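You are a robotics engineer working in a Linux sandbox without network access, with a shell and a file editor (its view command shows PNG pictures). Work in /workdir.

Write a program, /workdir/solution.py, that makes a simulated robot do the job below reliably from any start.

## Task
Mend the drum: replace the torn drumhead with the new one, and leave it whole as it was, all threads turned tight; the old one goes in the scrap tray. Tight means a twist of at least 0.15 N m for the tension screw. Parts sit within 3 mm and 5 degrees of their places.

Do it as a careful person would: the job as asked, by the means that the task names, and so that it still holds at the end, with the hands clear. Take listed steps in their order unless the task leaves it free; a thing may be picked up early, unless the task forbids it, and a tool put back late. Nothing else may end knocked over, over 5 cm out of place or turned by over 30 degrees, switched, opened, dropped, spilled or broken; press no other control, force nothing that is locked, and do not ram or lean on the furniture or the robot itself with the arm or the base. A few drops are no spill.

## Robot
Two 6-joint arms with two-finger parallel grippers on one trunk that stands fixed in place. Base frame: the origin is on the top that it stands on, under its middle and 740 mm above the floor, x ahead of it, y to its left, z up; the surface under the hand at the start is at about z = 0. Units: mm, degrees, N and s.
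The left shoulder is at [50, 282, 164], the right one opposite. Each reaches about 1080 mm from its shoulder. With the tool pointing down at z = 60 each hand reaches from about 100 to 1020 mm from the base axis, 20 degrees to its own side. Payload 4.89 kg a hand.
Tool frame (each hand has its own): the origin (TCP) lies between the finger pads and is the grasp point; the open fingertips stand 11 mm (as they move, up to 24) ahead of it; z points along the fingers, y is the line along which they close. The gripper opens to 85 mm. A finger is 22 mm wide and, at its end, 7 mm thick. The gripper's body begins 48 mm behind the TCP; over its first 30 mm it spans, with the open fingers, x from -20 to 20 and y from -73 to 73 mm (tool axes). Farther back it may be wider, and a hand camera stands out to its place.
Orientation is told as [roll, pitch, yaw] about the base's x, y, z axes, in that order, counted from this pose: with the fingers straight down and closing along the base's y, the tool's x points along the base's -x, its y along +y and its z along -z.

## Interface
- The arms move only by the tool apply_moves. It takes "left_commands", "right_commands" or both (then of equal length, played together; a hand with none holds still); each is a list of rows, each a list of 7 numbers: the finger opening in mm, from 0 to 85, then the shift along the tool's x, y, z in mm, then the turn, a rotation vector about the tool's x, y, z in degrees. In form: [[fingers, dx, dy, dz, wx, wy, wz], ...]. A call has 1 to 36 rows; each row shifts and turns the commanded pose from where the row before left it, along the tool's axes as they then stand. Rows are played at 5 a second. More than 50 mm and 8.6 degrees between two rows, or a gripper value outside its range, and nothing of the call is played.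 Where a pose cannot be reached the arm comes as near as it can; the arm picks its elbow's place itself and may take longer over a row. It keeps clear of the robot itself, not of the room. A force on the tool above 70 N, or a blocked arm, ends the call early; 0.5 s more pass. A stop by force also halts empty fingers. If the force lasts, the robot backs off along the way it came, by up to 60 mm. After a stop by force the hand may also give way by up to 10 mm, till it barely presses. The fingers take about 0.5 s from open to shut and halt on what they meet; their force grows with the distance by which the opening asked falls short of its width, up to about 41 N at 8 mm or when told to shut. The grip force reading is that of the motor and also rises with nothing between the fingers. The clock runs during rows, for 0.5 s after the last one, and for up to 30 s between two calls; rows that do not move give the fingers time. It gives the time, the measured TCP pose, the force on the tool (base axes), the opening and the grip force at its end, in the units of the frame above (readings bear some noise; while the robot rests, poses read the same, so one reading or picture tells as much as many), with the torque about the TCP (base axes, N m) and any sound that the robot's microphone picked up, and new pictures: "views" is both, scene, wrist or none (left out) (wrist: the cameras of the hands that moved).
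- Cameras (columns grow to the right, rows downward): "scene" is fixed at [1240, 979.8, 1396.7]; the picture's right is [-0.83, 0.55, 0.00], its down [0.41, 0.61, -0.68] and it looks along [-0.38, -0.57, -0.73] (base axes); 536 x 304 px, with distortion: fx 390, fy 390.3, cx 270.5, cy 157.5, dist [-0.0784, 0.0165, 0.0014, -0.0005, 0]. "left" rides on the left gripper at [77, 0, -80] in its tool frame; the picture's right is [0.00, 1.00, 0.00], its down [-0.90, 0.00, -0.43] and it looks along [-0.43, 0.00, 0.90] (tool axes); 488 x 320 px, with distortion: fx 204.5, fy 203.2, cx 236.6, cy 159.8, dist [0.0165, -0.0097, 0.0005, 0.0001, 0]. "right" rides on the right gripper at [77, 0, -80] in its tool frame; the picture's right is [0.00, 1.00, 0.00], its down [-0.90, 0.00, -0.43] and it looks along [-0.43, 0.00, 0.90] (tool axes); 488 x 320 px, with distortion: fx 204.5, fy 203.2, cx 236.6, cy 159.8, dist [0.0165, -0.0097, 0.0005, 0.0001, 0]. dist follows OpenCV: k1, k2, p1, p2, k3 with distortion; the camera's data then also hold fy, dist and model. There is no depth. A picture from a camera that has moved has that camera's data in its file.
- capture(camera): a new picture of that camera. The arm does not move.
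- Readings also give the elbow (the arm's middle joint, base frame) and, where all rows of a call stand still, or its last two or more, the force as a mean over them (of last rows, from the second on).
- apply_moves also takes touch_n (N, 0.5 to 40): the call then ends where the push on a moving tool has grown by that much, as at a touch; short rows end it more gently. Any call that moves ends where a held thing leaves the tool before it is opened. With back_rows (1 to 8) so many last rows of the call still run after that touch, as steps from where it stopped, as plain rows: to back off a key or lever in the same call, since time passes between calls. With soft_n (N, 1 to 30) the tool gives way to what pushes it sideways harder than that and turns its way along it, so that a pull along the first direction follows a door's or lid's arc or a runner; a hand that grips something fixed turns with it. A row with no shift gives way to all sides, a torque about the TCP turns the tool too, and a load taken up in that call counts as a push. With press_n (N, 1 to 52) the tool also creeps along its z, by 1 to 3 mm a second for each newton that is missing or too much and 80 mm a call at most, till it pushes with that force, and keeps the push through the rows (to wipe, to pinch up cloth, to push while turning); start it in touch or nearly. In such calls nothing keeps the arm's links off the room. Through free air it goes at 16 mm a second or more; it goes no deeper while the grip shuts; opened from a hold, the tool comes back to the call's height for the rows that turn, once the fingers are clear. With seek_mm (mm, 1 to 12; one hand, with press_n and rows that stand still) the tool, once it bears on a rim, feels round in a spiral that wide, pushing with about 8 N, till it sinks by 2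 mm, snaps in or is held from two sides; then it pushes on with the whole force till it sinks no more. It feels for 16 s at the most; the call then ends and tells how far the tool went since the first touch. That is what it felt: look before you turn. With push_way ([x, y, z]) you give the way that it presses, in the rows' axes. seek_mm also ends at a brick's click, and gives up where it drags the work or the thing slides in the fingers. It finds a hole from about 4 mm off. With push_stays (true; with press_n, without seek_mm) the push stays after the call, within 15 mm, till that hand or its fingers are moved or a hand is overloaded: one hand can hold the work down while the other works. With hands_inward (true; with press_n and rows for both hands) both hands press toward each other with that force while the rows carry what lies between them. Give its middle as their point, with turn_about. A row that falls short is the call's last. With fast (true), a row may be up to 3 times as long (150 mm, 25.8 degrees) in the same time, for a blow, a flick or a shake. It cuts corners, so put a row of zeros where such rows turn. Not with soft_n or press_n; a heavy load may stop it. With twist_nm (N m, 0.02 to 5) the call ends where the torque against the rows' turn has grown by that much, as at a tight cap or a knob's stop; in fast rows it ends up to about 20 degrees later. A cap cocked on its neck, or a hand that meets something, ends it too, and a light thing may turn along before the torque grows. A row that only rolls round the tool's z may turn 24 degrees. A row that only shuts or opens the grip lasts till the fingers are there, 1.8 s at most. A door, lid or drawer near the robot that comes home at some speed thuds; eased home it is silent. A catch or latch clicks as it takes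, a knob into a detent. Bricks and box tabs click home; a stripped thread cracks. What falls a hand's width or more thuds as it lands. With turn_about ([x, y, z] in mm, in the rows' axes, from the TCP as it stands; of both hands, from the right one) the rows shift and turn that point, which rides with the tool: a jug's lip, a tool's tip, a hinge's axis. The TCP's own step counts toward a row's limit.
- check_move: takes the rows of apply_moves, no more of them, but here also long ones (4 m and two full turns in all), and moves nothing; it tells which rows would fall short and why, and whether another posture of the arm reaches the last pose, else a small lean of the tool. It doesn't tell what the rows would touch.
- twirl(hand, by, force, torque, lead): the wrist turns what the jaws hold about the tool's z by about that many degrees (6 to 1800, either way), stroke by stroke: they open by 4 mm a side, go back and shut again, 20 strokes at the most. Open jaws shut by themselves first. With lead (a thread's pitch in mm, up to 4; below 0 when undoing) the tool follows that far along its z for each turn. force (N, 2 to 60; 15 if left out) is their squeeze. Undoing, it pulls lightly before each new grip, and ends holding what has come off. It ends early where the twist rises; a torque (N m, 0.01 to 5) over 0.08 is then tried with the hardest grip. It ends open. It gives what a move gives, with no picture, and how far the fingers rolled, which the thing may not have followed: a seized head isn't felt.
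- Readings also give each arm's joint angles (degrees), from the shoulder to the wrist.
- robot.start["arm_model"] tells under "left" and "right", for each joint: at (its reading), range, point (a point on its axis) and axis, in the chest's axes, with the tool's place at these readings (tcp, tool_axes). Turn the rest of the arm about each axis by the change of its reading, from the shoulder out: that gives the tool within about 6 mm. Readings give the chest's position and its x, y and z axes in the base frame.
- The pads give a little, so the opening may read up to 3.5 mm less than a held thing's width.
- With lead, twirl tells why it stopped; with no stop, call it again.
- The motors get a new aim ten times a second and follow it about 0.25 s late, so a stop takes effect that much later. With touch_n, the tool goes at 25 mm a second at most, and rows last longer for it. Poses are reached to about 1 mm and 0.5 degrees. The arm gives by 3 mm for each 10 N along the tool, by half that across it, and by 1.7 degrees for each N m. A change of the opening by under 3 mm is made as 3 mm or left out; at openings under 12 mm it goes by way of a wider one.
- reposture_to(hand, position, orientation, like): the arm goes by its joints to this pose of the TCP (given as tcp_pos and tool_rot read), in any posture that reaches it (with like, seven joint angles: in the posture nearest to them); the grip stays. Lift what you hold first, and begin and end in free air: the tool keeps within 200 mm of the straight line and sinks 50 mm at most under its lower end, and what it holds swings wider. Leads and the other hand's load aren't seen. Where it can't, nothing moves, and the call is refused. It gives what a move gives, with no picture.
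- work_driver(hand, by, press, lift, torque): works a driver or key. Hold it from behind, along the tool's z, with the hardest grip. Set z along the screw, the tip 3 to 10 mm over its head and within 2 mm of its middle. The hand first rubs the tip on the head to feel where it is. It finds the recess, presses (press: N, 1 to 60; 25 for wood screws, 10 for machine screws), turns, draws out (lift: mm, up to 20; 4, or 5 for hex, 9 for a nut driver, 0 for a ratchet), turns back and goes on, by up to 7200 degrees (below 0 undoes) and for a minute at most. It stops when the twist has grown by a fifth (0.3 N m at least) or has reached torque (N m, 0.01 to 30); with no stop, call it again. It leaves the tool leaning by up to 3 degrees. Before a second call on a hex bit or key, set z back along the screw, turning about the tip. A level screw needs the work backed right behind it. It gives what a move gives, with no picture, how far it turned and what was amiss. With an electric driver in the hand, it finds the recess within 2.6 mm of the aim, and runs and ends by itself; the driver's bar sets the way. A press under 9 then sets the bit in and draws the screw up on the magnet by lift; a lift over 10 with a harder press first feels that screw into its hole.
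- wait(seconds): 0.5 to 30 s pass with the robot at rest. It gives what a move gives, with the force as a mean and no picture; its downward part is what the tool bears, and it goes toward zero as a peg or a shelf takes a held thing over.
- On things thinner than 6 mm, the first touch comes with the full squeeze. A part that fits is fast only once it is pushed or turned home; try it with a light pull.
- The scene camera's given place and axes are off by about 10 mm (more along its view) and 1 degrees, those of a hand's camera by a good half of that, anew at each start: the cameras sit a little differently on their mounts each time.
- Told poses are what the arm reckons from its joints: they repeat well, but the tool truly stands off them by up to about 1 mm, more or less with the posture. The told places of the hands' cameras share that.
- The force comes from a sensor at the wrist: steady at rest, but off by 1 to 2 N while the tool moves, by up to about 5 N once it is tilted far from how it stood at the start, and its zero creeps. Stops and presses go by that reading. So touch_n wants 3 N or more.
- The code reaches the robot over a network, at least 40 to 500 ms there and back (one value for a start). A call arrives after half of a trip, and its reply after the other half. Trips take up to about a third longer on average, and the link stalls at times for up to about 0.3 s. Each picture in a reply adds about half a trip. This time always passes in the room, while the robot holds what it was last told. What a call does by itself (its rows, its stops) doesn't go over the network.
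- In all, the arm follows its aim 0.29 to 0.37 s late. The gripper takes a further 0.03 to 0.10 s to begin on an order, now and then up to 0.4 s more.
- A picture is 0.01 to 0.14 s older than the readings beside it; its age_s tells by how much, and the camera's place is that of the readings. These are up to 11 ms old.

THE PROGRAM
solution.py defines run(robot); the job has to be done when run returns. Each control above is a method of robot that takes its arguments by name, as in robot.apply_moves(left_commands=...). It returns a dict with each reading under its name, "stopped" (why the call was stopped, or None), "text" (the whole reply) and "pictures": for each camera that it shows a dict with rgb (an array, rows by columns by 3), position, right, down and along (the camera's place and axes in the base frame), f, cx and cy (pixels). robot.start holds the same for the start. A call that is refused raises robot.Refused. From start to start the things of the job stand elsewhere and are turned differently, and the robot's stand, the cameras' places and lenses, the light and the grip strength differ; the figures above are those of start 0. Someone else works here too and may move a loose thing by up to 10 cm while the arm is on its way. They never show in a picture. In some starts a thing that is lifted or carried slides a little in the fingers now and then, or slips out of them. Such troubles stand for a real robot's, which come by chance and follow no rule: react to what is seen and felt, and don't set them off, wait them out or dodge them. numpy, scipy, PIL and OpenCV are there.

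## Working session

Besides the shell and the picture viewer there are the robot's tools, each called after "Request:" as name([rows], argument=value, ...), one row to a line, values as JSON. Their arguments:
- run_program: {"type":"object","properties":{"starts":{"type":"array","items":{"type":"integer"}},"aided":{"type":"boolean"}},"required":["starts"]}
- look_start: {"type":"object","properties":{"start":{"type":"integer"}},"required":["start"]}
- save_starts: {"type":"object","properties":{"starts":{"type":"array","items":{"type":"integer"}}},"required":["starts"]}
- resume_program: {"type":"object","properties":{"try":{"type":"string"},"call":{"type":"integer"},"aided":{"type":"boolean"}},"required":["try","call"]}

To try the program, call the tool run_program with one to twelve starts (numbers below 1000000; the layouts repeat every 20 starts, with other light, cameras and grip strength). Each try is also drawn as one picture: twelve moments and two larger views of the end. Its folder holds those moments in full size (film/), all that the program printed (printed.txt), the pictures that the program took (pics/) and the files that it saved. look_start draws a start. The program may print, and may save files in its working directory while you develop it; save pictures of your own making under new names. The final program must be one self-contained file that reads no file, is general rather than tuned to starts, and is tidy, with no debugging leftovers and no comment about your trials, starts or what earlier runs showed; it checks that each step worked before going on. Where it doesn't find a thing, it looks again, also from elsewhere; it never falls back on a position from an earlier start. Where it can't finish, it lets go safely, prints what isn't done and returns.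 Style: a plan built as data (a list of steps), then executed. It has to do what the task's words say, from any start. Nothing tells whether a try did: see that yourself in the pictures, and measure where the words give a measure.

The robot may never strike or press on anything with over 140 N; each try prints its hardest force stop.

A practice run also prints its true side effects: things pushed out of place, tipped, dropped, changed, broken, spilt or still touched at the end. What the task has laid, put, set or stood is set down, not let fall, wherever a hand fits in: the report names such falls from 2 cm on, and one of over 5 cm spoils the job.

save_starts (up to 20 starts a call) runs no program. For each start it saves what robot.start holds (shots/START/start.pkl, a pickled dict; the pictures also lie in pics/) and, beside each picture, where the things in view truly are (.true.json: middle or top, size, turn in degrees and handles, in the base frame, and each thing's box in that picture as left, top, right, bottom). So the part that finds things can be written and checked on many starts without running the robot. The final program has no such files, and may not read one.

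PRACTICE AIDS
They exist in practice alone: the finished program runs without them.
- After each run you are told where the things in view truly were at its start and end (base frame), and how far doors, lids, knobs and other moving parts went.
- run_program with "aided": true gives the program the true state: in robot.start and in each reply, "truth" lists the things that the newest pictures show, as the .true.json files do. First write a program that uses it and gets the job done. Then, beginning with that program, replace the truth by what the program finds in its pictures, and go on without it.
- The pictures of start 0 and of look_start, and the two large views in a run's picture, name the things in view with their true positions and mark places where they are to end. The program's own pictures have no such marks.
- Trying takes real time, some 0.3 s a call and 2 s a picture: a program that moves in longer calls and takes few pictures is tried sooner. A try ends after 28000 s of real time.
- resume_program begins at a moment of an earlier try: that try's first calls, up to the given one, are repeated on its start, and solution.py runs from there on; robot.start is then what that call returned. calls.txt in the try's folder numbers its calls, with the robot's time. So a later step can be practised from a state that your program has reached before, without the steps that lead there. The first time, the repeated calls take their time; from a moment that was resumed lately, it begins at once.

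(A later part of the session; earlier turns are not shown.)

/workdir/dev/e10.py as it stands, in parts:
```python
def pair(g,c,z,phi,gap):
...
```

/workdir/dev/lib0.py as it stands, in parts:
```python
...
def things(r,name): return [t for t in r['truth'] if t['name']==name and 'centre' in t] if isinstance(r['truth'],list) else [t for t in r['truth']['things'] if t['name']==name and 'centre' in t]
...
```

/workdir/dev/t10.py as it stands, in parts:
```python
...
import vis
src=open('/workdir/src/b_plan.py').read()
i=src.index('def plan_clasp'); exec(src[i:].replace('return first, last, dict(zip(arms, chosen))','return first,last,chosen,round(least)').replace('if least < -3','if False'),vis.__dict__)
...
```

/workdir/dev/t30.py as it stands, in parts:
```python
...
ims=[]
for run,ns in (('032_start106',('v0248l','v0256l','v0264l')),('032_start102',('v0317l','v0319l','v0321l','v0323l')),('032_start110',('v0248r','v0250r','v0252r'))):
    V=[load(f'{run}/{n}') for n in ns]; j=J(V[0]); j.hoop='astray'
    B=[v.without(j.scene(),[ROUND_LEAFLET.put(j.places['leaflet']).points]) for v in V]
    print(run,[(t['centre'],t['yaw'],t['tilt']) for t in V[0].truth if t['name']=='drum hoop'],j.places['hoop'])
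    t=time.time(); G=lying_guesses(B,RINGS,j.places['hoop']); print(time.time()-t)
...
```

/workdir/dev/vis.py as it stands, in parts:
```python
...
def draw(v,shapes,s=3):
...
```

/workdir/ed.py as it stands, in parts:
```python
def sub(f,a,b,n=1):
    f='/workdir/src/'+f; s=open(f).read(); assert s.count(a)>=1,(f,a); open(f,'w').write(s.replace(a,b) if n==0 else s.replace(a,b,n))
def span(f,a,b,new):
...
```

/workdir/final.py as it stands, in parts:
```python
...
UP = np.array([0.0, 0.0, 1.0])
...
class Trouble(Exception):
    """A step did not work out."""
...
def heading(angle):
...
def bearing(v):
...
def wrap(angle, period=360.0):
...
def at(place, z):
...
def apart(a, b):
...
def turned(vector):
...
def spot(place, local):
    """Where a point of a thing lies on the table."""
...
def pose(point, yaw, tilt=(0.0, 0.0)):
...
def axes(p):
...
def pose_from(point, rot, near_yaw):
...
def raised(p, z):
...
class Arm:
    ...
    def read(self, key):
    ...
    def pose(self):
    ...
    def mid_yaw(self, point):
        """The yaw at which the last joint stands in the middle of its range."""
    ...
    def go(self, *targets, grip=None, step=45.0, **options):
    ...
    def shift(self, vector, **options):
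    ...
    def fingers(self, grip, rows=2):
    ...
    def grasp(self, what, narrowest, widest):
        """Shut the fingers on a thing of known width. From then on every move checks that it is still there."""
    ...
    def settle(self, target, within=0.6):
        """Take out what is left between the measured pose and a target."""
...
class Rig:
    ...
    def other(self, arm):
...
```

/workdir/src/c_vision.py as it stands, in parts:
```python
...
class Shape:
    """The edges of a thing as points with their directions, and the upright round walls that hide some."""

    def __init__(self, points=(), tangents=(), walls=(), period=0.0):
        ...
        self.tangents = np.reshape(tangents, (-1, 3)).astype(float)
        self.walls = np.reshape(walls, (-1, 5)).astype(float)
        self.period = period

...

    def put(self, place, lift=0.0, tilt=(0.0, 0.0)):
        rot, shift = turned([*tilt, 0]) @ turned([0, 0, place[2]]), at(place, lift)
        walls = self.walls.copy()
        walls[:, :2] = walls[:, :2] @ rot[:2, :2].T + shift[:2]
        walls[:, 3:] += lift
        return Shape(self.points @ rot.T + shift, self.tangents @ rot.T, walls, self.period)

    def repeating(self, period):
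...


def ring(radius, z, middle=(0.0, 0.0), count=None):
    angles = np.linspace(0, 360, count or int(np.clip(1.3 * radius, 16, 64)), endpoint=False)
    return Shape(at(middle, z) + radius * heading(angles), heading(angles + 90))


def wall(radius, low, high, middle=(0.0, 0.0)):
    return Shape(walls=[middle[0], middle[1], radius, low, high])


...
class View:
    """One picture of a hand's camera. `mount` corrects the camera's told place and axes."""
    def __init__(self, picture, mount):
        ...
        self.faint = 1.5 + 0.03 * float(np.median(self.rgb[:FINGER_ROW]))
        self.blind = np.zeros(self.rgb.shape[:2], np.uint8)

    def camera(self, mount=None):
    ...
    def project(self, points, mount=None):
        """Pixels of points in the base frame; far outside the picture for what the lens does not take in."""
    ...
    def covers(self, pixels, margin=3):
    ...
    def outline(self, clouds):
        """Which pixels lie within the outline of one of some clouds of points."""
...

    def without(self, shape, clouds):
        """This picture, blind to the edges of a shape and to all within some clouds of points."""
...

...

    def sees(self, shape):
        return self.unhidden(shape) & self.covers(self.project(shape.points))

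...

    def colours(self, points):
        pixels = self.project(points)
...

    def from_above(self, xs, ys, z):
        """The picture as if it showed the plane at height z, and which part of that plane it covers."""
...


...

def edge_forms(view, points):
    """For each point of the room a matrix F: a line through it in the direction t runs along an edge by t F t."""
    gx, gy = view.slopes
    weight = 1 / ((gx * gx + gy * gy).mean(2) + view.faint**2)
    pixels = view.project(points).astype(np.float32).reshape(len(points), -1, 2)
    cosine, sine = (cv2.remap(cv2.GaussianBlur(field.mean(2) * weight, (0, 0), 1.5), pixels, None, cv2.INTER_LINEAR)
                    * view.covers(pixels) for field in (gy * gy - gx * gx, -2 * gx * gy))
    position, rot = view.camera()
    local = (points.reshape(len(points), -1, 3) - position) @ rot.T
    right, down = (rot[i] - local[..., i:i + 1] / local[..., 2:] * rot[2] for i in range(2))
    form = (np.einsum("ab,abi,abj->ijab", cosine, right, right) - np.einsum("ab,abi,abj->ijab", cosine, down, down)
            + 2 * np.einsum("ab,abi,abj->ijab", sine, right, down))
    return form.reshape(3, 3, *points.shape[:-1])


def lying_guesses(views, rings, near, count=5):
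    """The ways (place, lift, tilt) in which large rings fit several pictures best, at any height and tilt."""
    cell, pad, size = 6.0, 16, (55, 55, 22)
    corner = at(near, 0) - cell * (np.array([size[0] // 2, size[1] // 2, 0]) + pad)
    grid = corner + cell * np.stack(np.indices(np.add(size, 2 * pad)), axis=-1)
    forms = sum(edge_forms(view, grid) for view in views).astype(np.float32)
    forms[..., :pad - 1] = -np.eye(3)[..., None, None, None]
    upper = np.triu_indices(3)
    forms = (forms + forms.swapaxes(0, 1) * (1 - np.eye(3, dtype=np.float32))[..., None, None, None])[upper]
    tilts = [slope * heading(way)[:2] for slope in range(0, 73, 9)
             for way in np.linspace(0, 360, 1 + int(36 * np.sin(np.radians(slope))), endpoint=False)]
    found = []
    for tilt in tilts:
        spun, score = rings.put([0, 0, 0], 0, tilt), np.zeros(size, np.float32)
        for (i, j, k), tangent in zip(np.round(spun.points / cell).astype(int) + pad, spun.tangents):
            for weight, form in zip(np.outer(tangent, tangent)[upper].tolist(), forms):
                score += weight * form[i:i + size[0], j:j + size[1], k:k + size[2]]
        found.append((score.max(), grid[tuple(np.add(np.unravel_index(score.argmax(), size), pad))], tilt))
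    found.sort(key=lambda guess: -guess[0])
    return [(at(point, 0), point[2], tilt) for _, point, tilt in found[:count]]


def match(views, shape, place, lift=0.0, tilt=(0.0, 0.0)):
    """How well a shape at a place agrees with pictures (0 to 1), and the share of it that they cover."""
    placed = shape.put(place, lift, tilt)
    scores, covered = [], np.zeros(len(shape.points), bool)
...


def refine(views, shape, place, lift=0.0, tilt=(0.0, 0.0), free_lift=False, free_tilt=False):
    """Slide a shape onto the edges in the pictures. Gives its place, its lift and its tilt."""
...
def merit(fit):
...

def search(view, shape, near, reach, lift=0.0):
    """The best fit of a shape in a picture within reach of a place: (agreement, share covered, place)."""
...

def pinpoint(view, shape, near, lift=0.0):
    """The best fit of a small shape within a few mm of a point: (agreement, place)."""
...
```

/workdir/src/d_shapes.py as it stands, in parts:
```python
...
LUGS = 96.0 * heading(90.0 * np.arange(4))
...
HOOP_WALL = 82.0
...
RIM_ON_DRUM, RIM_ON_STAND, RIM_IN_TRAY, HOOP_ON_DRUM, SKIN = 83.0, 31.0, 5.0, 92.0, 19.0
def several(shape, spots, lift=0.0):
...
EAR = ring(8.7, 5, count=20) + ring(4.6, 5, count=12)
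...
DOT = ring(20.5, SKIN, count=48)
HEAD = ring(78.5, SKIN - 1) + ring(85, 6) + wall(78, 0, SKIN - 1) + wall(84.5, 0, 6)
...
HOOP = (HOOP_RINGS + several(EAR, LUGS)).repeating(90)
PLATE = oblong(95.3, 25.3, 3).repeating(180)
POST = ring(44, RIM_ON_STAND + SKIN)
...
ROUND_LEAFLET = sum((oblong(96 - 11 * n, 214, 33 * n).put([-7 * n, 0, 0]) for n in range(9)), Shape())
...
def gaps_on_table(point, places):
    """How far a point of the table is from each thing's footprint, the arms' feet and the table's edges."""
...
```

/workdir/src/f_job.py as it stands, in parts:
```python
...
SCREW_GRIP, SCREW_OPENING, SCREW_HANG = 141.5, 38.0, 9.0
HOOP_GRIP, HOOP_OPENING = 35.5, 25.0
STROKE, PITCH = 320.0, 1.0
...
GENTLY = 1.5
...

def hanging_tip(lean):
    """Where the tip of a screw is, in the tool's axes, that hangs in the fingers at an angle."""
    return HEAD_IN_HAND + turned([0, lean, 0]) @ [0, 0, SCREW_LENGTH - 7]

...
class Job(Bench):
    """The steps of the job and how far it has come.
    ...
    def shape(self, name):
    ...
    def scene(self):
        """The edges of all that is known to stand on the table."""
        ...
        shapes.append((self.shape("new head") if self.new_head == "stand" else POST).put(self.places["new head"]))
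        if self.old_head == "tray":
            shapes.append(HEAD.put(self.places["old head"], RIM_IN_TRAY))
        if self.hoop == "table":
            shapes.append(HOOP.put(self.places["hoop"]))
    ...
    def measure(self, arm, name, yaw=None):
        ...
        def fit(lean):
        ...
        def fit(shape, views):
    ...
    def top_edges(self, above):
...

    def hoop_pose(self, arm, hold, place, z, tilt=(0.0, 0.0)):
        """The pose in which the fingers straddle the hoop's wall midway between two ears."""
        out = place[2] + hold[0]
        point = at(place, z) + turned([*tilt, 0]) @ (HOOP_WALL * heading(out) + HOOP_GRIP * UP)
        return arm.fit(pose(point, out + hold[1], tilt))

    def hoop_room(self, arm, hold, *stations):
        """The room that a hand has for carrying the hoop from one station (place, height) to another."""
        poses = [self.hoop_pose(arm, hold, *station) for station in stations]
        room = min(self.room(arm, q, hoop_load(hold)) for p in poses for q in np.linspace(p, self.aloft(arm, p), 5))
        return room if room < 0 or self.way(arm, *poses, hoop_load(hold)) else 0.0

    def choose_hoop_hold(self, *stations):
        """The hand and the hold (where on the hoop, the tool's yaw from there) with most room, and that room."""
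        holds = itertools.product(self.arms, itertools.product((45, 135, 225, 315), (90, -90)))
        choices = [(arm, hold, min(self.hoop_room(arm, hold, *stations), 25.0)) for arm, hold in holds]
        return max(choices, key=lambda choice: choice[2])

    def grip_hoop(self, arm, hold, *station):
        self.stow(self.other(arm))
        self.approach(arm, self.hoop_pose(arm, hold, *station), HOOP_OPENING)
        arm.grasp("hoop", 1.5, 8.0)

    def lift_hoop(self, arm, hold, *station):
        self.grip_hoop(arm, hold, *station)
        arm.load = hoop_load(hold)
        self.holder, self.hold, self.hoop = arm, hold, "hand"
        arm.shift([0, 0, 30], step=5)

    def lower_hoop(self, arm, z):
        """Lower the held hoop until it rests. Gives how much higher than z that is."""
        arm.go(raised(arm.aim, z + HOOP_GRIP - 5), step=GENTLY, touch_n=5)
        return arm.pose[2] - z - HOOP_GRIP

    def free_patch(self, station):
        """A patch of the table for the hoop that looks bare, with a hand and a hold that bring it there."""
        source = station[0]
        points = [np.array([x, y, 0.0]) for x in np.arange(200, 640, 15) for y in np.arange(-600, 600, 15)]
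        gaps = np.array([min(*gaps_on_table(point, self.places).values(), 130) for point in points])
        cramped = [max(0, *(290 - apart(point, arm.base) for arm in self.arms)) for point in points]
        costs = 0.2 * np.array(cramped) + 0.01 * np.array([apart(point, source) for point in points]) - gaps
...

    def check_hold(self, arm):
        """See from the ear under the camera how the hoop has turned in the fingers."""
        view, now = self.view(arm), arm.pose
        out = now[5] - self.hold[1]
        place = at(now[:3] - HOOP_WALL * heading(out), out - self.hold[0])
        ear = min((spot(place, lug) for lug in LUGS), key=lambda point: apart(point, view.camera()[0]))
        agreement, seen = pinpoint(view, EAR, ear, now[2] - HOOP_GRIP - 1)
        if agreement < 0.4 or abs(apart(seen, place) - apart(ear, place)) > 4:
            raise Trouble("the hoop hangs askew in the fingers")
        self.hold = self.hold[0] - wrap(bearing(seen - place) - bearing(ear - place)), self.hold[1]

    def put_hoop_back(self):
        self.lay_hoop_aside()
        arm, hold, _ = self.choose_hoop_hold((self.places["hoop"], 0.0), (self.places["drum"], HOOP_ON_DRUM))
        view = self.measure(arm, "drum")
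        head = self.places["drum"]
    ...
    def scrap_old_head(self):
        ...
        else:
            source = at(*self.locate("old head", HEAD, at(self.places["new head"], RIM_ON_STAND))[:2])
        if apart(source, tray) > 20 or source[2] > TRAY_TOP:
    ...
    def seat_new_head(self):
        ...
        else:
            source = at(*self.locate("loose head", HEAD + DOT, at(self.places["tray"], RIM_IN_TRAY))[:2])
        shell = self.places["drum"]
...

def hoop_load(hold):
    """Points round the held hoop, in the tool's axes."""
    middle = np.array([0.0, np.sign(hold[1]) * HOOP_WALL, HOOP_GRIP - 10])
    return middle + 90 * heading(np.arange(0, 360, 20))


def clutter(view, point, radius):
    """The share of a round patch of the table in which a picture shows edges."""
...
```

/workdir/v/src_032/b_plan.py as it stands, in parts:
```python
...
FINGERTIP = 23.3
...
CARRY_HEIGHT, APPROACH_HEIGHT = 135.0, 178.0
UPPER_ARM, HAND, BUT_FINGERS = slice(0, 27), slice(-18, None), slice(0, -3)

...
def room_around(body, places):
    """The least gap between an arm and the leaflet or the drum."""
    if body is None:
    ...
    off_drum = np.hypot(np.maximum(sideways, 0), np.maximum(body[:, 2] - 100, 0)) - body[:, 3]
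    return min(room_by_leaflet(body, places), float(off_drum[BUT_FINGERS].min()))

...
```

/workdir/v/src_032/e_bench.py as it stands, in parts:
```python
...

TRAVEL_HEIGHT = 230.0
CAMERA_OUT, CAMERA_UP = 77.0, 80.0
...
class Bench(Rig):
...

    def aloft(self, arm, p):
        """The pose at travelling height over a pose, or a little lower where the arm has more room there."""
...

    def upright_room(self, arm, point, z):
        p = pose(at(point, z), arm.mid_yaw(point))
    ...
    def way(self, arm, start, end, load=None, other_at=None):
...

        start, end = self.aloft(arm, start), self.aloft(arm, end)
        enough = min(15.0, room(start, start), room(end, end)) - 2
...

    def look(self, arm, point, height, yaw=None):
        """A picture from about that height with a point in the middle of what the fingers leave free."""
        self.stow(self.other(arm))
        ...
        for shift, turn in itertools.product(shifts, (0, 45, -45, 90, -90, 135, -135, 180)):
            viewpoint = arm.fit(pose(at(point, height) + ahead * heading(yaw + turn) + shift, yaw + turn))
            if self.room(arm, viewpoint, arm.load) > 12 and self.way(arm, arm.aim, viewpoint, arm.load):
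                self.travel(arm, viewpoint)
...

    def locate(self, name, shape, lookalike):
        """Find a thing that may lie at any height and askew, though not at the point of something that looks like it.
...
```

View /tmp/a.png

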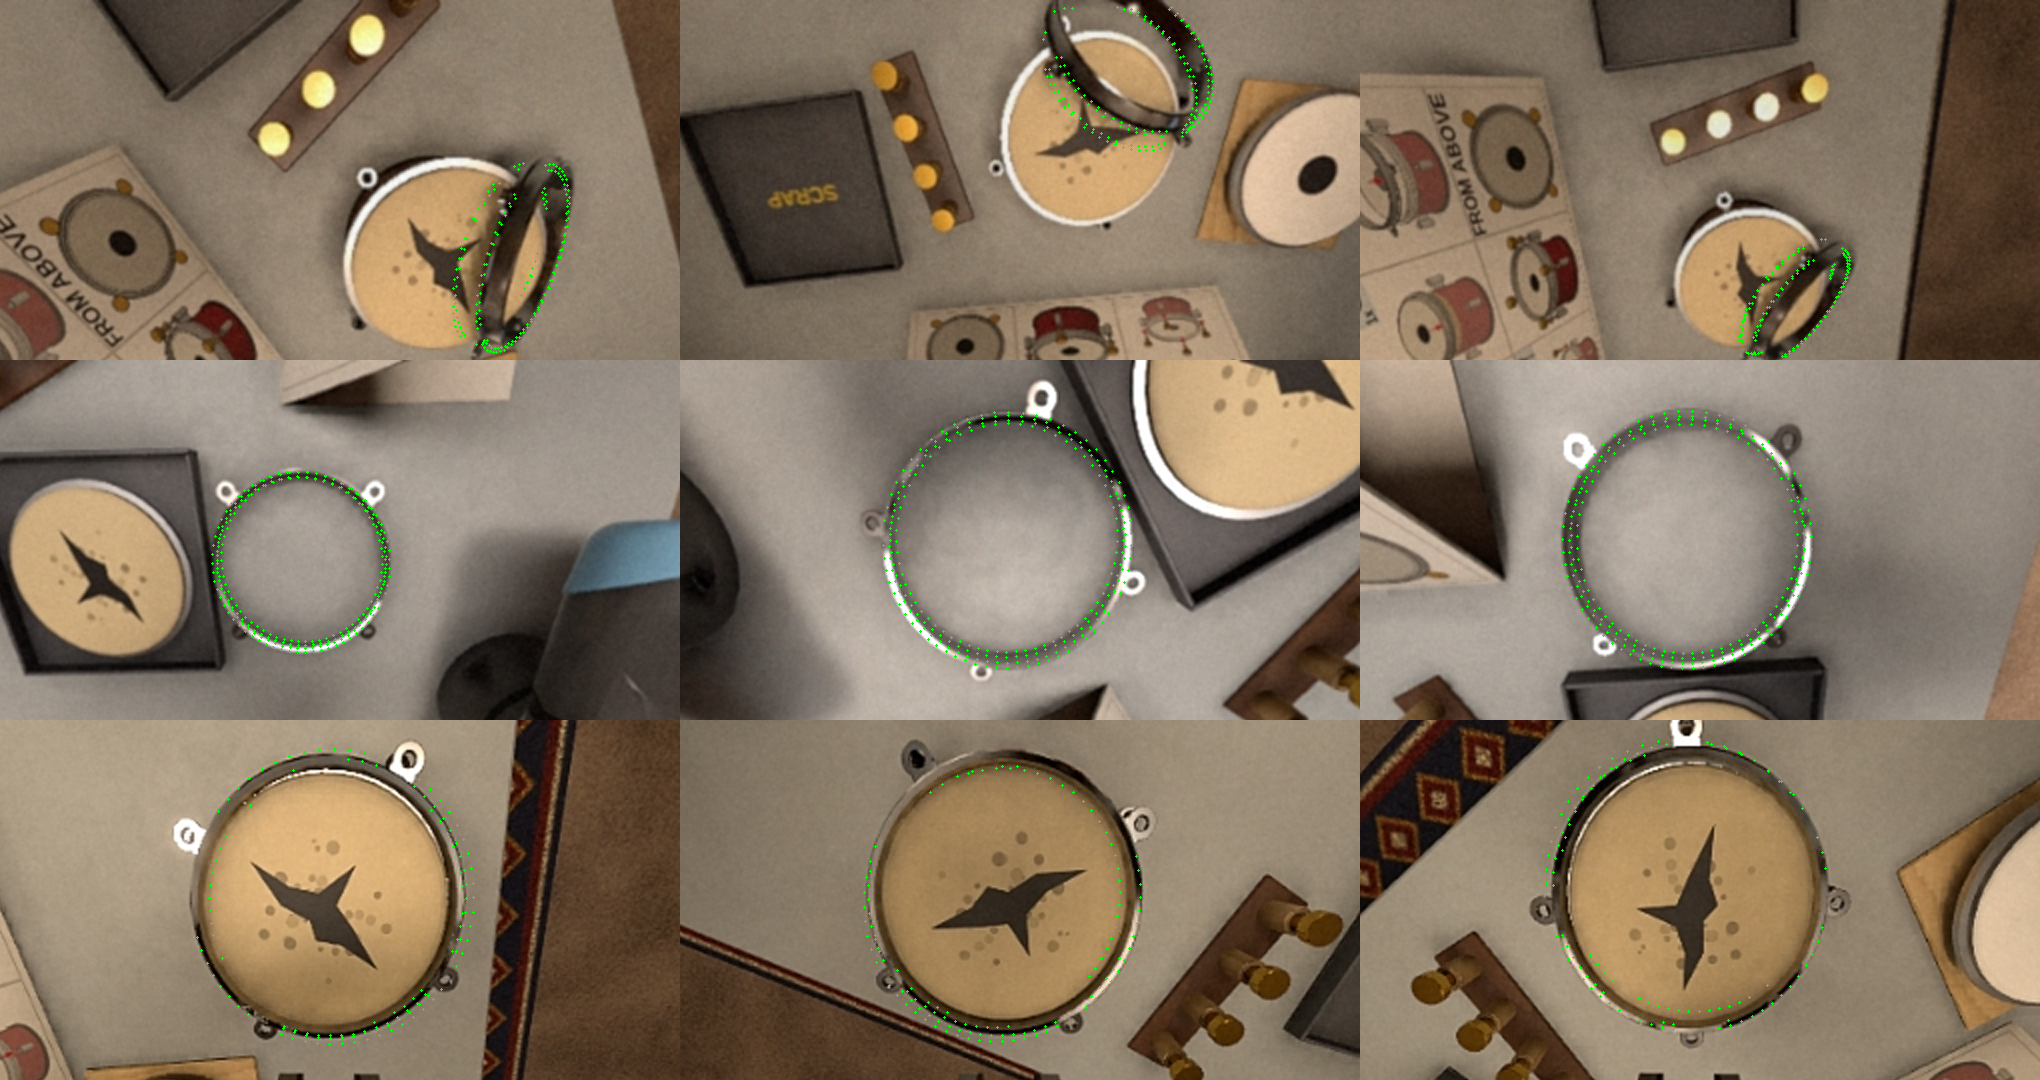

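```bash
cd /workdir; cp -r src v/src_033pre; cat ed.py; cat > /tmp/e1.py <<'E'
import sys; sys.path.insert(0,'/workdir')
from ed import *
# ---- walls that tilt with the shape
sub('c_vision.py','''"""The edges of a thing as points with their directions, and the upright round walls that hide some."""''',
'''"""The edges of a thing as points with their directions, and the round walls that hide some.

    A wall is the middle of its foot, its axis, its radius and its height.
    """''')
sub('c_vision.py','np.reshape(walls, (-1, 5))','np.reshape(walls, (-1, 8))')
sub('c_vision.py','''        walls = self.walls.copy()
        walls[:, :2] = walls[:, :2] @ rot[:2, :2].T + shift[:2]
        walls[:, 3:] += lift
''','''        walls = np.hstack([self.walls[:, :3] @ rot.T + shift, self.walls[:, 3:6] @ rot.T, self.walls[:, 6:]])
''')
sub('c_vision.py','''def wall(radius, low, high, middle=(0.0, 0.0)):
    return Shape(walls=[middle[0], middle[1], radius, low, high])
''','''def wall(radius, low, high):
    return Shape(walls=[0, 0, low, *UP, radius, high - low])
''')
sub('c_vision.py','''def ring(radius, z, middle=(0.0, 0.0), count=None):''','''def ring(radius, z, count=None):''')
sub('c_vision.py','''Shape(at(middle, z) + radius * heading(angles)''','''Shape(z * UP + radius * heading(angles)''')
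sub('c_vision.py','''        self.blind = np.zeros(self.rgb.shape[:2], np.uint8)
''','''        self.blind, self.walls = np.zeros(self.rgb.shape[:2], np.uint8), Shape().walls
''')
span('c_vision.py','    def without(self, shape, clouds):','    def sees(self, shape):','''    def behind(self, scene):
        """This picture, knowing of the walls in a scene that hide other things."""
        view = View(self.picture, self.mount)
        view.walls = scene.walls
        return view

    def without(self, scene, clouds):
        """This picture, blind to the edges of a scene and to all within some clouds of points."""
        view = self.behind(scene)
        ends = np.stack([self.project(scene.points + by * scene.tangents) for by in (-5, 5)], axis=1)
        ends = np.round(ends[view.unhidden(scene.points) & (ends > -1e3).all(axis=(1, 2))]).astype(np.int32)
        view.blind = cv2.polylines(self.outline(clouds), list(ends), False, 1, 3)
        view.slopes = [slope * (view.blind == 0)[..., None] for slope in self.slopes]
        return view

    def unhidden(self, points, walls=()):
        """Which points are not behind a wall."""
        ray = self.camera()[0] - points
        ray /= np.linalg.norm(ray, axis=-1, keepdims=True)
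        free = np.ones(points.shape[:-1], bool)
        for foot, axis, (radius, height) in (np.split(row, [3, 6]) for row in (*self.walls, *walls)):
            d = points - foot
            z, climb = d @ axis, ray @ axis
            a, b = np.maximum(1 - climb**2, 1e-9), (d * ray).sum(-1) - z * climb
            square = b * b - a * ((d * d).sum(-1) - z * z - radius**2)
            for sign in (-1, 1):
                far = (-b + sign * np.sqrt(np.maximum(square, 0))) / a
                free &= ~((square > 0) & (far > 0.55) & (np.abs(z + far * climb - height / 2) < height / 2))
        return free

''')
sub('c_vision.py','return self.unhidden(shape) & self.covers','return self.unhidden(shape.points, shape.walls) & self.covers')
span('c_vision.py','    def colours(self, points):','    def from_above','')
E
python /tmp/e1.py; grep -n "colours\|unhidden\|wall(" src/*.py; sed -n '/def without/,/def sees/p' src/c_vision.py | tail -8
```

```text
def sub(f,a,b,n=1):
    f='/workdir/src/'+f; s=open(f).read(); assert s.count(a)>=1,(f,a); open(f,'w').write(s.replace(a,b) if n==0 else s.replace(a,b,n))
def span(f,a,b,new):
    f='/workdir/src/'+f; s=open(f).read(); i=s.index(a); j=s.index(b,i); open(f,'w').write(s[:i]+new+s[j:])
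src/c_vision.py:38:def wall(radius, low, high):
src/c_vision.py:107:        ends = np.round(ends[view.unhidden(scene.points) & (ends > -1e3).all(axis=(1, 2))]).astype(np.int32)
src/c_vision.py:112:    def unhidden(self, points, walls=()):
src/c_vision.py:128:        return self.unhidden(shape.points, shape.walls) & self.covers(self.project(shape.points))
src/d_shapes.py:18:SCREW = ring(12, 0, count=24) + wall(12, -14, 0)
src/d_shapes.py:32:UPENDED_SCREW = ring(12.2, 7, count=24) + ring(12.2, -7, count=24) + ring(5.5, 23, count=12) + wall(12, -7, 7)
src/d_shapes.py:34:HEAD = ring(78.5, SKIN - 1) + ring(85, 6) + wall(78, 0, SKIN - 1) + wall(84.5, 0, 6)
src/d_shapes.py:35:SHELL = ring(76, 100) + ring(70, 100) + wall(75, 0, 100)
src/d_shapes.py:36:HOOP_RINGS = ring(84.3, 21) + ring(80, 21) + wall(84, 0, 21)
src/f_job.py:657:        shell = refine([view], (LUG_TOPS + wall(85, RIM_ON_DRUM, HOOP_ON_DRUM + 9)).repeating(90), head)[0]
            a, b = np.maximum(1 - climb**2, 1e-9), (d * ray).sum(-1) - z * climb
            square = b * b - a * ((d * d).sum(-1) - z * z - radius**2)
            for sign in (-1, 1):
                far = (-b + sign * np.sqrt(np.maximum(square, 0))) / a
                free &= ~((square > 0) & (far > 0.55) & (np.abs(z + far * climb - height / 2) < height / 2))
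        return free

    def sees(self, shape):
```

```bash
cd /workdir; cat > /tmp/e2.py <<'E'
import sys; sys.path.insert(0,'/workdir')
from ed import *
span('c_vision.py','def edge_forms(view, points):','def match(views','''def edge_forms(view, points):
    """For each point of the room a matrix F: a line through it in the direction t runs along an edge by t F t."""
    gx, gy = view.slopes
    weight = 1 / ((gx * gx + gy * gy).mean(2) + view.faint**2)
    pixels = view.project(points).astype(np.float32)
    seen = view.covers(pixels) & view.unhidden(points)
    cosine, sine = (cv2.remap(cv2.GaussianBlur(field.mean(2) * weight, (0, 0), 1.5), pixels, None, cv2.INTER_LINEAR)
                    * seen for field in (gy * gy - gx * gx, -2 * gx * gy))
    position, rot = view.camera()
    local = (points - position) @ rot.T
    right, down = (np.moveaxis(rot[i] - local[..., i:i + 1] / local[..., 2:] * rot[2], -1, 0) for i in range(2))
    return right[:, None] * (cosine * right + sine * down) + down[:, None] * (sine * right - cosine * down)


def lying_guesses(views, rings, near, count=12):
    """The ways (place, lift, tilt) in which large rings fit several pictures best, at any height and tilt."""
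    cell, pad, size = 6.0, 16, (51, 51, 22)
    corner = at(near, 0) - cell * (np.array([size[0] // 2, size[1] // 2, 0]) + pad)
    grid = corner + cell * np.stack(np.indices(np.add(size, 2 * pad)), axis=-1)
    forms = sum(edge_forms(view, grid.reshape(len(grid), -1, 3)) for view in views).reshape(3, 3, *grid.shape[:3])
    solid = grid[..., 2] < -cell
    for *foot, _, _, _, radius, height in views[0].walls:
        solid |= (np.linalg.norm(grid[..., :2] - foot[:2], axis=-1) < radius - cell) & (grid[..., 2] < foot[2] + height - cell)
    forms[:, :, solid] = -len(views) * np.eye(3)[..., None]
    upper = np.triu_indices(3)
    forms = forms[upper].astype(np.float32)
    tilts = [slope * heading(way)[:2] for slope in range(0, 91, 7)
             for way in np.linspace(0, 360, 1 + int(50 * np.sin(np.radians(slope))), endpoint=False)]
    found = []
    for tilt in tilts:
        spun, score = rings.put([0, 0, 0], 0, tilt), np.zeros(size, np.float32)
        for (i, j, k), tangent in zip(np.round(spun.points / cell).astype(int) + pad, spun.tangents):
            for weight, form in zip((np.outer(tangent, tangent) * (2 - np.eye(3)))[upper].tolist(), forms):
                score += weight * form[i:i + size[0], j:j + size[1], k:k + size[2]]
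        found.append((score.max(), grid[tuple(np.add(np.unravel_index(score.argmax(), size), pad))], tilt))
    found.sort(key=lambda guess: -guess[0])
    return [(at(point, 0), point[2], tilt) for _, point, tilt in found[:count]]


''')
sub('c_vision.py','''def search(view, shape, near, reach, lift=0.0):''','''def best_lie(views, shape, starts):
    """Slide a shape onto the edges from several starts (place, lift, tilt). Gives the best agreement and that lie."""
    lies = [refine(views, shape, *start, True, True) for start in starts]
    return max(((merit(match(views, shape, *lie)), lie) for lie in lies), key=lambda fit: fit[0])


def search(view, shape, near, reach, lift=0.0):''')
sub('d_shapes.py','''PLATE = oblong''','''BAND = ring(84.3, 21) + ring(80, 21) + ring(84.3, 0) + ring(80, 0) + wall(HOOP_WALL, 0, 21)
LOOSE_HOOP = (BAND + several(EAR, LUGS)).repeating(90)
UPTURNED_HOOP = (BAND + several(EAR, LUGS, 16)).repeating(90)
LARGE_RINGS = ring(HOOP_WALL, 0, count=20) + ring(HOOP_WALL, 21, count=20).put([0, 0, 9])
PLATE = oblong''')

# ---- bench
sub('b_plan.py','UPPER_ARM, HAND, BUT_FINGERS = slice(0, 27), slice(-18, None), slice(0, -3)','UPPER_ARM, LOWER_ARM, HAND, BUT_FINGERS = slice(0, 27), slice(27, -18), slice(-18, None), slice(0, -3)')
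sub('b_plan.py','''"""The least gap between an arm and the leaflet or the drum."""''','''"""The least gap between an arm and the leaflet, the drum or the top of the lower things."""''')
sub('b_plan.py','''    return min(room_by_leaflet(body, places), float(off_drum[BUT_FINGERS].min()))''',
'''    aloft = body[:, 2] - body[:, 3]
    return min(room_by_leaflet(body, places), off_drum[BUT_FINGERS].min(), aloft[LOWER_ARM].min() - 75)''')
span('e_bench.py','    def aloft(self, arm, p):','    def upright_room','''    def aloft(self, arm, p, load=None):
        """The pose at travelling height over a pose; a load is kept low. Room for the arm goes before either."""
        heights = TRAVEL_HEIGHT - np.array([0, 15, 30])
        if load is not None:
            heights = LOAD_HEIGHT - (load @ axes(p)[2]).min() + np.array([0, 20, 40, 65])
        choices = [raised(p, max(p[2], height)) for height in heights]
        return max(choices, key=lambda choice: min(self.room(arm, choice, load), 12.0))

''')
sub('e_bench.py','start, end = self.aloft(arm, start), self.aloft(arm, end)','start, end = self.aloft(arm, start, load), self.aloft(arm, end, load)')
sub('e_bench.py','TRAVEL_HEIGHT = 230.0','TRAVEL_HEIGHT, LOAD_HEIGHT = 230.0, 138.0')
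sub('e_bench.py','''    def look(self, arm, point, height, yaw=None):
        """A picture from about that height with a point in the middle of what the fingers leave free."""''','''    def look(self, arm, point, height, yaw=None, aside=0.0):
        """A picture from about that height with a point amid what the fingers leave free, or that far aside."""''')
sub('e_bench.py','''            viewpoint = arm.fit(pose(at(point, height) + ahead * heading(yaw + turn) + shift, yaw + turn))
''','''            viewpoint = arm.fit(pose(at(point, height) + turned([0, 0, yaw + turn]) @ [ahead, aside, 0] + shift, yaw + turn))
''')
s=open('src/e_bench.py').read(); i=s.index('    def locate(self')
open('src/e_bench.py','w').write(s[:i]+'''    def look_around(self, point, above):
        """Slanting pictures of a point from four sides."""
        arm = self.nearest_hand(point)
        yaws = arm.mid_yaw(point) + np.array([-135, -45, 45, 135])
        yaws = yaws if arm.aim[5] < yaws.mean() else yaws[::-1]
        return [self.look(arm, point, point[2] + above, yaw, 0.3 * above) for yaw in yaws]

    def locate(self, name, shapes, scene):
        """Find a large round thing that may lie at any height and askew. Gives its shape, and how that lies."""
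        leaflet = [ROUND_LEAFLET.put(self.places["leaflet"]).points]
        for offset in [np.zeros(3), *(190 * heading(np.arange(0, 360, 60)))]:
            near = np.clip(at(self.places[name] + offset, 40), (260, -480, 0), (640, 480, 40))
            far = [view.without(scene, leaflet) for view in self.look_around(near, 370)]
            agreement, (place, lift, tilt) = best_lie(far, BAND, lying_guesses(far, LARGE_RINGS, near))
            if agreement < AGREES[name] - 0.15:
                continue
            close = [view.behind(scene) for view in self.look_around(at(place, lift), 230)]
            fits = []
            for shape in shapes:
                starts = [(at(place, yaw), lift, tilt) for yaw in range(-45, 45, 3)]
                fits.append((*best_lie(close, shape, [max(starts, key=lambda lie: match(close, shape, *lie))]), shape))
            agreement, lie, shape = max(fits, key=lambda fit: fit[0])
            if agreement > AGREES[name]:
                self.places[name] = lie[0]
                return shape, lie
        raise Trouble(f"the {name} was not found")
''')

# ---- job
sub('f_job.py','''

def hanging_tip(lean):''','''
# A way to hold the hoop: where on it, the hand's yaw from there, and its slant.
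Hold = collections.namedtuple("Hold", "angle turn slant")
PLAIN_HOLDS = [Hold(angle, turn, 0) for angle in (45, 135, 225, 315) for turn in (90, -90)]
ALL_HOLDS = [Hold(angle + more, turn, slant) for angle, turn, _ in PLAIN_HOLDS
             for more in (0, -20, 20) for slant in (0, -22, 22, -45, 45)]


def hanging_tip(lean):''')
sub('f_job.py','''        if self.old_head == "tray":
            shapes.append(HEAD.put(self.places["old head"], RIM_IN_TRAY))
        if self.hoop == "table":''','''        shapes.append(wall(75, 0, 100).put(self.places["drum"]))
        if self.old_head == "tray":
            shapes.append(HEAD.put(self.places["old head"], RIM_IN_TRAY))
        if self.hoop == "table":''')
span('f_job.py','    def hoop_pose(self','    def check_hold','''    def hoop_pose(self, arm, hold, place, z, tilt=(0.0, 0.0)):
        """The pose in which the fingers straddle the hoop's wall between two ears."""
        out, frame = place[2] + hold.angle, turned([*tilt, 0])
        tips = at(place, z) + frame @ (HOOP_WALL * heading(out) + HOOP_GRIP * UP)
        rot = frame @ axes(pose(tips, out + hold.turn)) @ turned([0, hold.slant, 0])
        return arm.fit(pose_from(tips - FINGERTIP * rot[:, 2], rot, out + hold.turn))

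    def hoop_room(self, arm, hold, *stations):
        """The room that a hand has for carrying the hoop from one station (place, height, tilt) to another."""
        poses, load = [self.hoop_pose(arm, hold, *station) for station in stations], hoop_load(hold)
        room = min(self.room(arm, q, load) for p in poses for q in np.linspace(p, self.aloft(arm, p, load), 4))
        return room if room < 0 or self.way(arm, poses[0], poses[-1], load) else 0.0

    def choose_hoop_hold(self, *stations, holds=None):
        """The hand and the hold with most room for carrying the hoop, and that room."""
        holds = holds or itertools.product(self.arms, PLAIN_HOLDS)
        choices = [(arm, hold, min(self.hoop_room(arm, hold, *stations), 25.0)) for arm, hold in holds]
        return max(choices, key=lambda choice: choice[2])

    def holds_on_fallen_hoop(self, station):
        """The hands and holds that best take the hoop as it lies: clear of other things, and not leaning much."""
        def worth(choice):
            arm, hold = choice
            p = self.hoop_pose(arm, hold, *station)
            room = min(room_for_hand(p, HOOP_OPENING, edges[np.linalg.norm(edges - p[:3], axis=1) < 200]), 8.0)
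            room = min(room, self.hoop_room(arm, hold, station)) if room > -5 else room
            return room - (np.hypot(*p[3:5]) + 0.5 * abs(hold.slant) + abs(wrap(hold.angle - 45, 90))) / 40

        edges = self.top_edges(0)
        ranked = sorted(((worth(choice), choice) for choice in itertools.product(self.arms, ALL_HOLDS)), key=lambda pair: -pair[0])
        if ranked[0][0] < -5:
            raise Trouble("no hand has room at the fallen hoop")
        return [choice for value, choice in ranked[:10] if value > ranked[0][0] - 1]

    def grip_hoop(self, arm, hold, *station):
        self.stow(self.other(arm))
        p = self.hoop_pose(arm, hold, *station)
        self.approach(arm, p - np.r_[25 * axes(p)[:, 2], 0, 0, 0], HOOP_OPENING)
        if not arm.go(p, touch_n=GUARD) and np.linalg.norm(arm.pose[:3] - p[:3]) > 4:
            raise Trouble("the fingers met something at the hoop")
        arm.settle(arm.aim)
        arm.grasp("hoop", 1.5, 8.0)

    def lift_hoop(self, arm, hold, *station):
        self.grip_hoop(arm, hold, *station)
        arm.load = hoop_load(hold)
        self.holder, self.hold, self.hoop = arm, hold, "hand"
        arm.shift([0, 0, 30], step=5)

    def lower_hoop(self, arm, z):
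        """Lower the held hoop until it rests. Gives how much higher than z that is."""
        rest = self.hoop_pose(arm, self.hold, self.patch, z)[2]
        if arm.go(raised(arm.aim, min(arm.aim[2], rest + 24)), touch_n=GUARD):
            arm.go(raised(arm.aim, rest - 5), step=GENTLY, touch_n=GUARD)
        return arm.pose[2] - rest

    def free_patch(self, station, holds=None):
        """A patch of the table for the hoop that looks bare, with a hand and a hold that bring it there."""
        source = station[0]
        points = [np.array([x, y, 0.0]) for x in np.arange(200, 640, 15) for y in np.arange(-600, 600, 15)]
        gaps = np.array([min(*gaps_on_table(point, self.places).values(), 130) for point in points])
        cramped = [max(0, *(290 - apart(point, arm.base) for arm in self.arms)) for point in points]
        costs = 0.2 * np.array(cramped) + 0.01 * np.array([apart(point, source) for point in points]) - gaps
        tried, seen = [], []
        for index in np.argsort(costs):
            point = points[index]
            if gaps[index] < 100 or any(apart(point, other) < 25 for other in tried):
                continue
            tried.append(point)
            for turn in (0, -45, 45, -90, 90) + (-135, 135, 180) * bool(holds):
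                place = at(point, source[2] + turn)
                arm, hold, room = self.choose_hoop_hold(station, (place, 0.0), holds=holds)
                if room > min(6, self.hoop_room(arm, hold, station) - 0.1 if holds else 6):
                    seen.append((clutter(self.look(arm, point, 260), point, 100), place, arm, hold))
                    break
            if len(seen) > 2 or seen and seen[-1][0] < 0.004:
                break
        if not seen:
            raise Trouble("there is no free place for the hoop")
        return min(seen, key=lambda option: option[0])[1:]

    def lay_hoop_aside(self):
        """Bring the hoop to a free patch of the table from wherever it is."""
        moves = {"drum": self.take_hoop_off, "hand": self.set_hoop_down, "astray": self.look_for_hoop}
        for _ in range(6):
            if self.hoop == "table":
                return
            moves[self.hoop]()
        raise Trouble("the hoop does not stay on the table")

    def take_hoop_off(self):
        self.patch, arm, hold = self.free_patch((self.places["drum"], HOOP_ON_DRUM))
        self.measure(arm, "drum")
        self.lift_hoop(arm, hold, self.places["drum"], HOOP_ON_DRUM)

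    def set_hoop_down(self):
        arm = self.holder
        self.travel(arm, self.hoop_pose(arm, self.hold, self.patch, 0.0))
        self.lower_hoop(arm, 0.0)
        arm.fingers(HOOP_OPENING)
        self.hoop, self.places["hoop"] = "astray", self.patch
        self.measure(arm, "hoop")
        self.hoop = "table"

    def look_for_hoop(self):
        """Find the fallen hoop, and pick it up unless it lies flat and clear of everything."""
        shape, station = self.locate("hoop", (LOOSE_HOOP, UPTURNED_HOOP), self.scene())
        if shape is UPTURNED_HOOP:
            raise Trouble("the hoop lies upside down")
        clear = min(gaps_on_table(station[0], self.places).values()) > 100
        if clear and station[1] < 5 and np.hypot(*station[2]) < 4 and self.way_back()[2] > 6:
            self.hoop = "table"
        else:
            self.patch, arm, hold = self.free_patch(station, self.holds_on_fallen_hoop(station))
            self.lift_hoop(arm, hold, *station)

    def way_back(self):
        """The hand, the hold and the room for bringing the hoop from the table to the drum, and its place as held."""
        best = (None, None, -np.inf)
        for turn in (0, 90, -90, 180):
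            drum = self.places["drum"]
            place = at(self.places["hoop"], drum[2] + wrap(self.places["hoop"][2] - drum[2], 90) + turn)
            best = max(best, (*self.choose_hoop_hold((place, 0.0), (drum, HOOP_ON_DRUM)), place), key=lambda way: way[2])
            if best[2] > 15:
                break
        return best

''')
sub('f_job.py','HOOP_GRIP, HOOP_OPENING = 35.5, 25.0','HOOP_GRIP, HOOP_OPENING = 12.2, 25.0')
span('f_job.py','    def check_hold','    def put_hoop_back','''    def check_hold(self, arm):
        """See from the ear under the camera how the hoop has turned in the fingers."""
        view, now = self.view(arm), arm.pose
        out = now[5] - self.hold.turn
        place = at(now[:3] - HOOP_WALL * heading(out), out - self.hold.angle)
        ear = min((spot(place, lug) for lug in LUGS), key=lambda point: apart(point, view.camera()[0]))
        agreement, seen = pinpoint(view, EAR, ear, now[2] - FINGERTIP - HOOP_GRIP - 1)
        if agreement < 0.4 or abs(apart(seen, place) - apart(ear, place)) > 4:
            raise Trouble("the hoop hangs askew in the fingers")
        self.hold = self.hold._replace(angle=self.hold.angle - wrap(bearing(seen - place) - bearing(ear - place)))

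''')
sub('f_job.py','''        arm, hold, _ = self.choose_hoop_hold((self.places["hoop"], 0.0), (self.places["drum"], HOOP_ON_DRUM))
        view = self.measure(arm, "drum")''','''        arm, hold, _, self.places["hoop"] = self.way_back()
        view = self.measure(arm, "drum")''')
span('f_job.py','def hoop_load(hold):','def clutter','''def hoop_load(hold):
    """Points round the held hoop, in the tool's axes."""
    points = np.array([0.0, np.sign(hold.turn) * HOOP_WALL, HOOP_GRIP - 10]) + 90 * heading(np.arange(0, 360, 20))
    return points @ turned([0, hold.slant, 0]) + FINGERTIP * UP


''')
sub('f_job.py','''at(*self.locate("old head", HEAD, at(self.places["new head"], RIM_ON_STAND))[:2])''','''at(*self.locate("old head", [HEAD], self.scene())[1][:2])''')
sub('f_job.py','''at(*self.locate("loose head", HEAD + DOT, at(self.places["tray"], RIM_IN_TRAY))[:2])''','''at(*self.locate("loose head", [HEAD + DOT], self.scene())[1][:2])''')
E
python /tmp/e2.py; ./mk.sh src/dev.py; cat > dev/t31.py <<'E'
from vis import *
def J(v):
    j=Job(Rb); j.__dict__.update(v.d['state']); return j
ims=[]
for run,ns in (('032_start106',('v0248l','v0256l','v0264l')),('032_start102',('v0317l','v0319l','v0321l','v0323l')),('032_start110',('v0248r','v0250r','v0252r'))):
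    V=[load(f'{run}/{n}') for n in ns]; j=J(V[0]); j.hoop='astray'
    B=[v.without(j.scene(),[ROUND_LEAFLET.put(j.places['leaflet']).points]) for v in V]
    print(run,[(t['centre'],t['yaw'],t['tilt']) for t in V[0].truth if t['name']=='drum hoop'],j.places['hoop'])
    t=time.time(); G=lying_guesses(B,LARGE_RINGS,j.places['hoop']); print(time.time()-t)
    best=(0,)
    for g in G:
        r=refine(B,BAND,*g,True,True); m=match(B,BAND,*r)
        print('  ',g[0][:2],g[1],g[2],'->',r[2],round(np.linalg.norm(r[2])),np.round(m,2),'centre',at(r[0],r[1])+turned([*r[2],0])@[0,0,10.5])
        best=max(best,(m[0],r),key=lambda x:x[0])
    print(time.time()-t)
    ims.append(np.hstack([draw(v,[BAND.put(*best[1])],2)[:360,150:830] for v in B[:3]]))
    st=best[1]; t=time.time(); H=j.holds_on_fallen_hoop(st); print(time.time()-t,[(a.name,*h) for a,h in H])
cv2.imwrite('/tmp/a.png',np.vstack(ims))
E
cd dev; python t31.py
```

```text
032_start106 [([571.0, -132.0, 71.0], 60.0, 50)] [439.5    3.3   12.01]
4.05263090133667
   [ 565.5 -134.7] 54.0 [26.8  41.02] -> [26.88 41.97] 50 [0.73 0.88] centre [ 570.76 -132.09   71.  ]
   [ 565.5 -128.7] 66.0 [16.39 30.92] -> [ 9.73 37.96] 39 [0.31 0.9 ] centre [ 570.46 -130.05   73.63]
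   [ 559.5 -122.7] 60.0 [18.72 37.6 ] -> [20.46 37.89] 43 [0.48 0.86] centre [ 565.4  -124.55   70.37]
   [ 559.5 -128.7] 78.0 [11.49 40.4 ] -> [11.   37.47] 39 [0.33 0.88] centre [ 568.56 -132.74   75.19]
   [ 571.5 -128.7] 60.0 [22.66 26.68] -> [21.78 26.41] 34 [0.3  0.89] centre [ 570.84 -130.74   74.03]
   [ 565.5 -122.7] 60.0 [19.68 44.87] -> [26.86 42.02] 50 [0.73 0.88] centre [ 570.93 -131.45   71.6 ]
   [ 583.5 -140.7] 114.0 [-13.59  -3.35] -> [-8.22 -5.74] 10 [0.27 0.93] centre [ 582.99 -136.91  115.38]
   [ 571.5 -122.7] 78.0 [25.31 33.52] -> [26.82 42.07] 50 [0.74 0.88] centre [ 570.95 -131.35   71.54]
   [ 589.5 -140.7] 114.0 [-13.59   3.35] -> [-8.07  1.21] 8 [0.29 0.95] centre [ 585.77 -139.64  119.85]
   [ 583.5 -140.7] 108.0 [-6.31  3.04] -> [-10.66   1.49] 11 [0.29 0.94] centre [ 585.94 -139.29  118.97]
   [499.5 -68.7] 126.0 [-19.73  -7.18] -> [-13.22  -9.24] 16 [0.29 0.86] centre [498.54 -66.69 129.88]
   [ 583.5 -140.7] 108.0 [-6.31 -3.04] -> [-6.44 -5.06] 8 [0.25 0.96] centre [ 579.32 -140.9   122.67]
6.794348955154419
1.7614586353302002 [('left', 25, 90, 45), ('left', 25, -90, -45), ('left', 115, 90, 45), ('left', 115, -90, -45), ('right', 115, -90, -45), ('left', 155, 90, -45), ('left', 155, -90, 45)]
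032_start102 [([284.0, 269.0, 10.0], 89.0, 0)] [260.78 254.01  43.57]
4.129183053970337
   [284.78 272.01] 6.0 [ 4.36 -5.47] -> [17.26 -4.13] 18 [0.63 1.  ] centre [284.96 264.65  18.2 ]
   [284.78 272.01] 6.0 [7. 0.] -> [10.36 -2.83] 11 [0.65 1.  ] centre [283.6  268.98  16.29]
   [284.78 272.01] 6.0 [4.36 5.47] -> [10.46 -2.49] 11 [0.65 1.  ] centre [283.63 268.95  16.36]
   [284.78 272.01] 6.0 [-1.56 -6.82] -> [ 8.5  -6.99] 11 [0.65 1.  ] centre [283.65 268.91  16.78]
   [284.78 272.01] 0.0 [0. 0.] -> [ 0.32 -0.15] 0 [0.72 1.  ] centre [284.18 270.2   10.69]
   [284.78 272.01] 6.0 [-6.31 -3.04] -> [-4.6  -4.66] 7 [0.62 1.  ] centre [285.33 271.15  18.5 ]
   [284.78 272.01] 6.0 [-1.56  6.82] -> [10.62 -2.32] 11 [0.65 1.  ] centre [283.62 268.93  16.47]
   [284.78 272.01] 12.0 [14.  0.] -> [16.83 -1.18] 17 [0.63 0.99] centre [286.16 265.06  17.88]
   [284.78 272.01] 6.0 [-6.31  3.04] -> [ 0.36 -0.11] 0 [0.72 1.  ] centre [284.17 270.17  10.7 ]
   [284.78 272.01] 12.0 [12.4  -6.51] -> [12.84 -7.06] 15 [0.65 1.  ] centre [283.14 267.49  19.09]
   [284.78 272.01] 12.0 [  1.69 -13.9 ] -> [ 8.48 -7.32] 11 [0.64 1.  ] centre [283.94 268.47  17.53]
   [284.78 272.01] 12.0 [12.4   6.51] -> [15.6  6.6] 17 [0.59 0.99] centre [286.62 265.32  23.84]
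8.203686237335205
2.2696995735168457 [('left', 225, 90, 0), ('left', 225, -90, 0), ('left', 315, 90, 0), ('left', 315, -90, 0), ('right', 315, 90, 0), ('left', 245, 90, 0), ('left', 295, -90, 0), ('right', 295, -90, 0), ('left', 45, -90, 0), ('left', 45, 90, 0)]
032_start110 [([579.0, -44.0, 102.0], 101.0, 0)] [578.14 -43.85 -33.39]
4.000699996948242
   [584.14 -37.85] 90.0 [0. 0.] -> [-8.56  6.95] 11 [0.66 0.52] centre [583.51 -38.9  101.49]
   [578.14 -49.85] 114.0 [7. 0.] -> [11.37  3.51] 12 [0.34 0.96] centre [582.27 -53.21 131.68]
   [584.14 -43.85] 114.0 [-1.56  6.82] -> [-1.69  6.63] 7 [0.33 0.92] centre [588.38 -43.22 125.42]
   [578.14 -49.85] 120.0 [14.  0.] -> [13.21 -0.91] 13 [0.33 0.96] centre [578.45 -54.58 132.43]
   [578.14 -43.85] 108.0 [  1.69 -13.9 ] -> [-2.97 -9.4 ] 10 [0.6  0.66] centre [577.62 -44.26 108.3 ]
   [578.14 -43.85] 108.0 [ -4.96 -13.09] -> [-3.35 -9.75] 10 [0.61 0.7 ] centre [577.58 -44.18 108.51]
   [584.14 -37.85] 96.0 [-6.31 -3.04] -> [-0.6  -8.46] 8 [0.46 0.7 ] centre [583.43 -40.49  99.26]
   [590.14 -43.85] 96.0 [4.36 5.47] -> [9.65 5.59] 11 [0.41 0.77] centre [588.49 -46.47 108.68]
   [590.14 -43.85] 96.0 [-6.31  3.04] -> [-9.24 12.7 ] 16 [0.65 0.64] centre [586.69 -40.94  97.4 ]
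   [584.14 -37.85] 120.0 [-10.48   9.28] -> [-11.41   7.71] 14 [0.32 0.96] centre [585.73 -36.34 129.61]
   [578.14 -43.85] 102.0 [12.4   6.51] -> [14.06  4.94] 15 [0.61 0.71] centre [579.08 -46.14 108.97]
   [584.14 -37.85] 96.0 [-13.59  -3.35] -> [-10.63   6.72] 13 [0.64 0.57] centre [583.28 -38.01 101.87]
6.781173229217529
2.79604172706604 [('left', 225, 90, 0), ('left', 225, -90, 0), ('right', 225, 90, 0), ('right', 225, -90, 0), ('left', 205, 90, 0), ('left', 245, 90, 0), ('left', 205, -90, 0), ('right', 205, 90, 0), ('right', 245, 90, 0), ('right', 205, -90, 0)]
```

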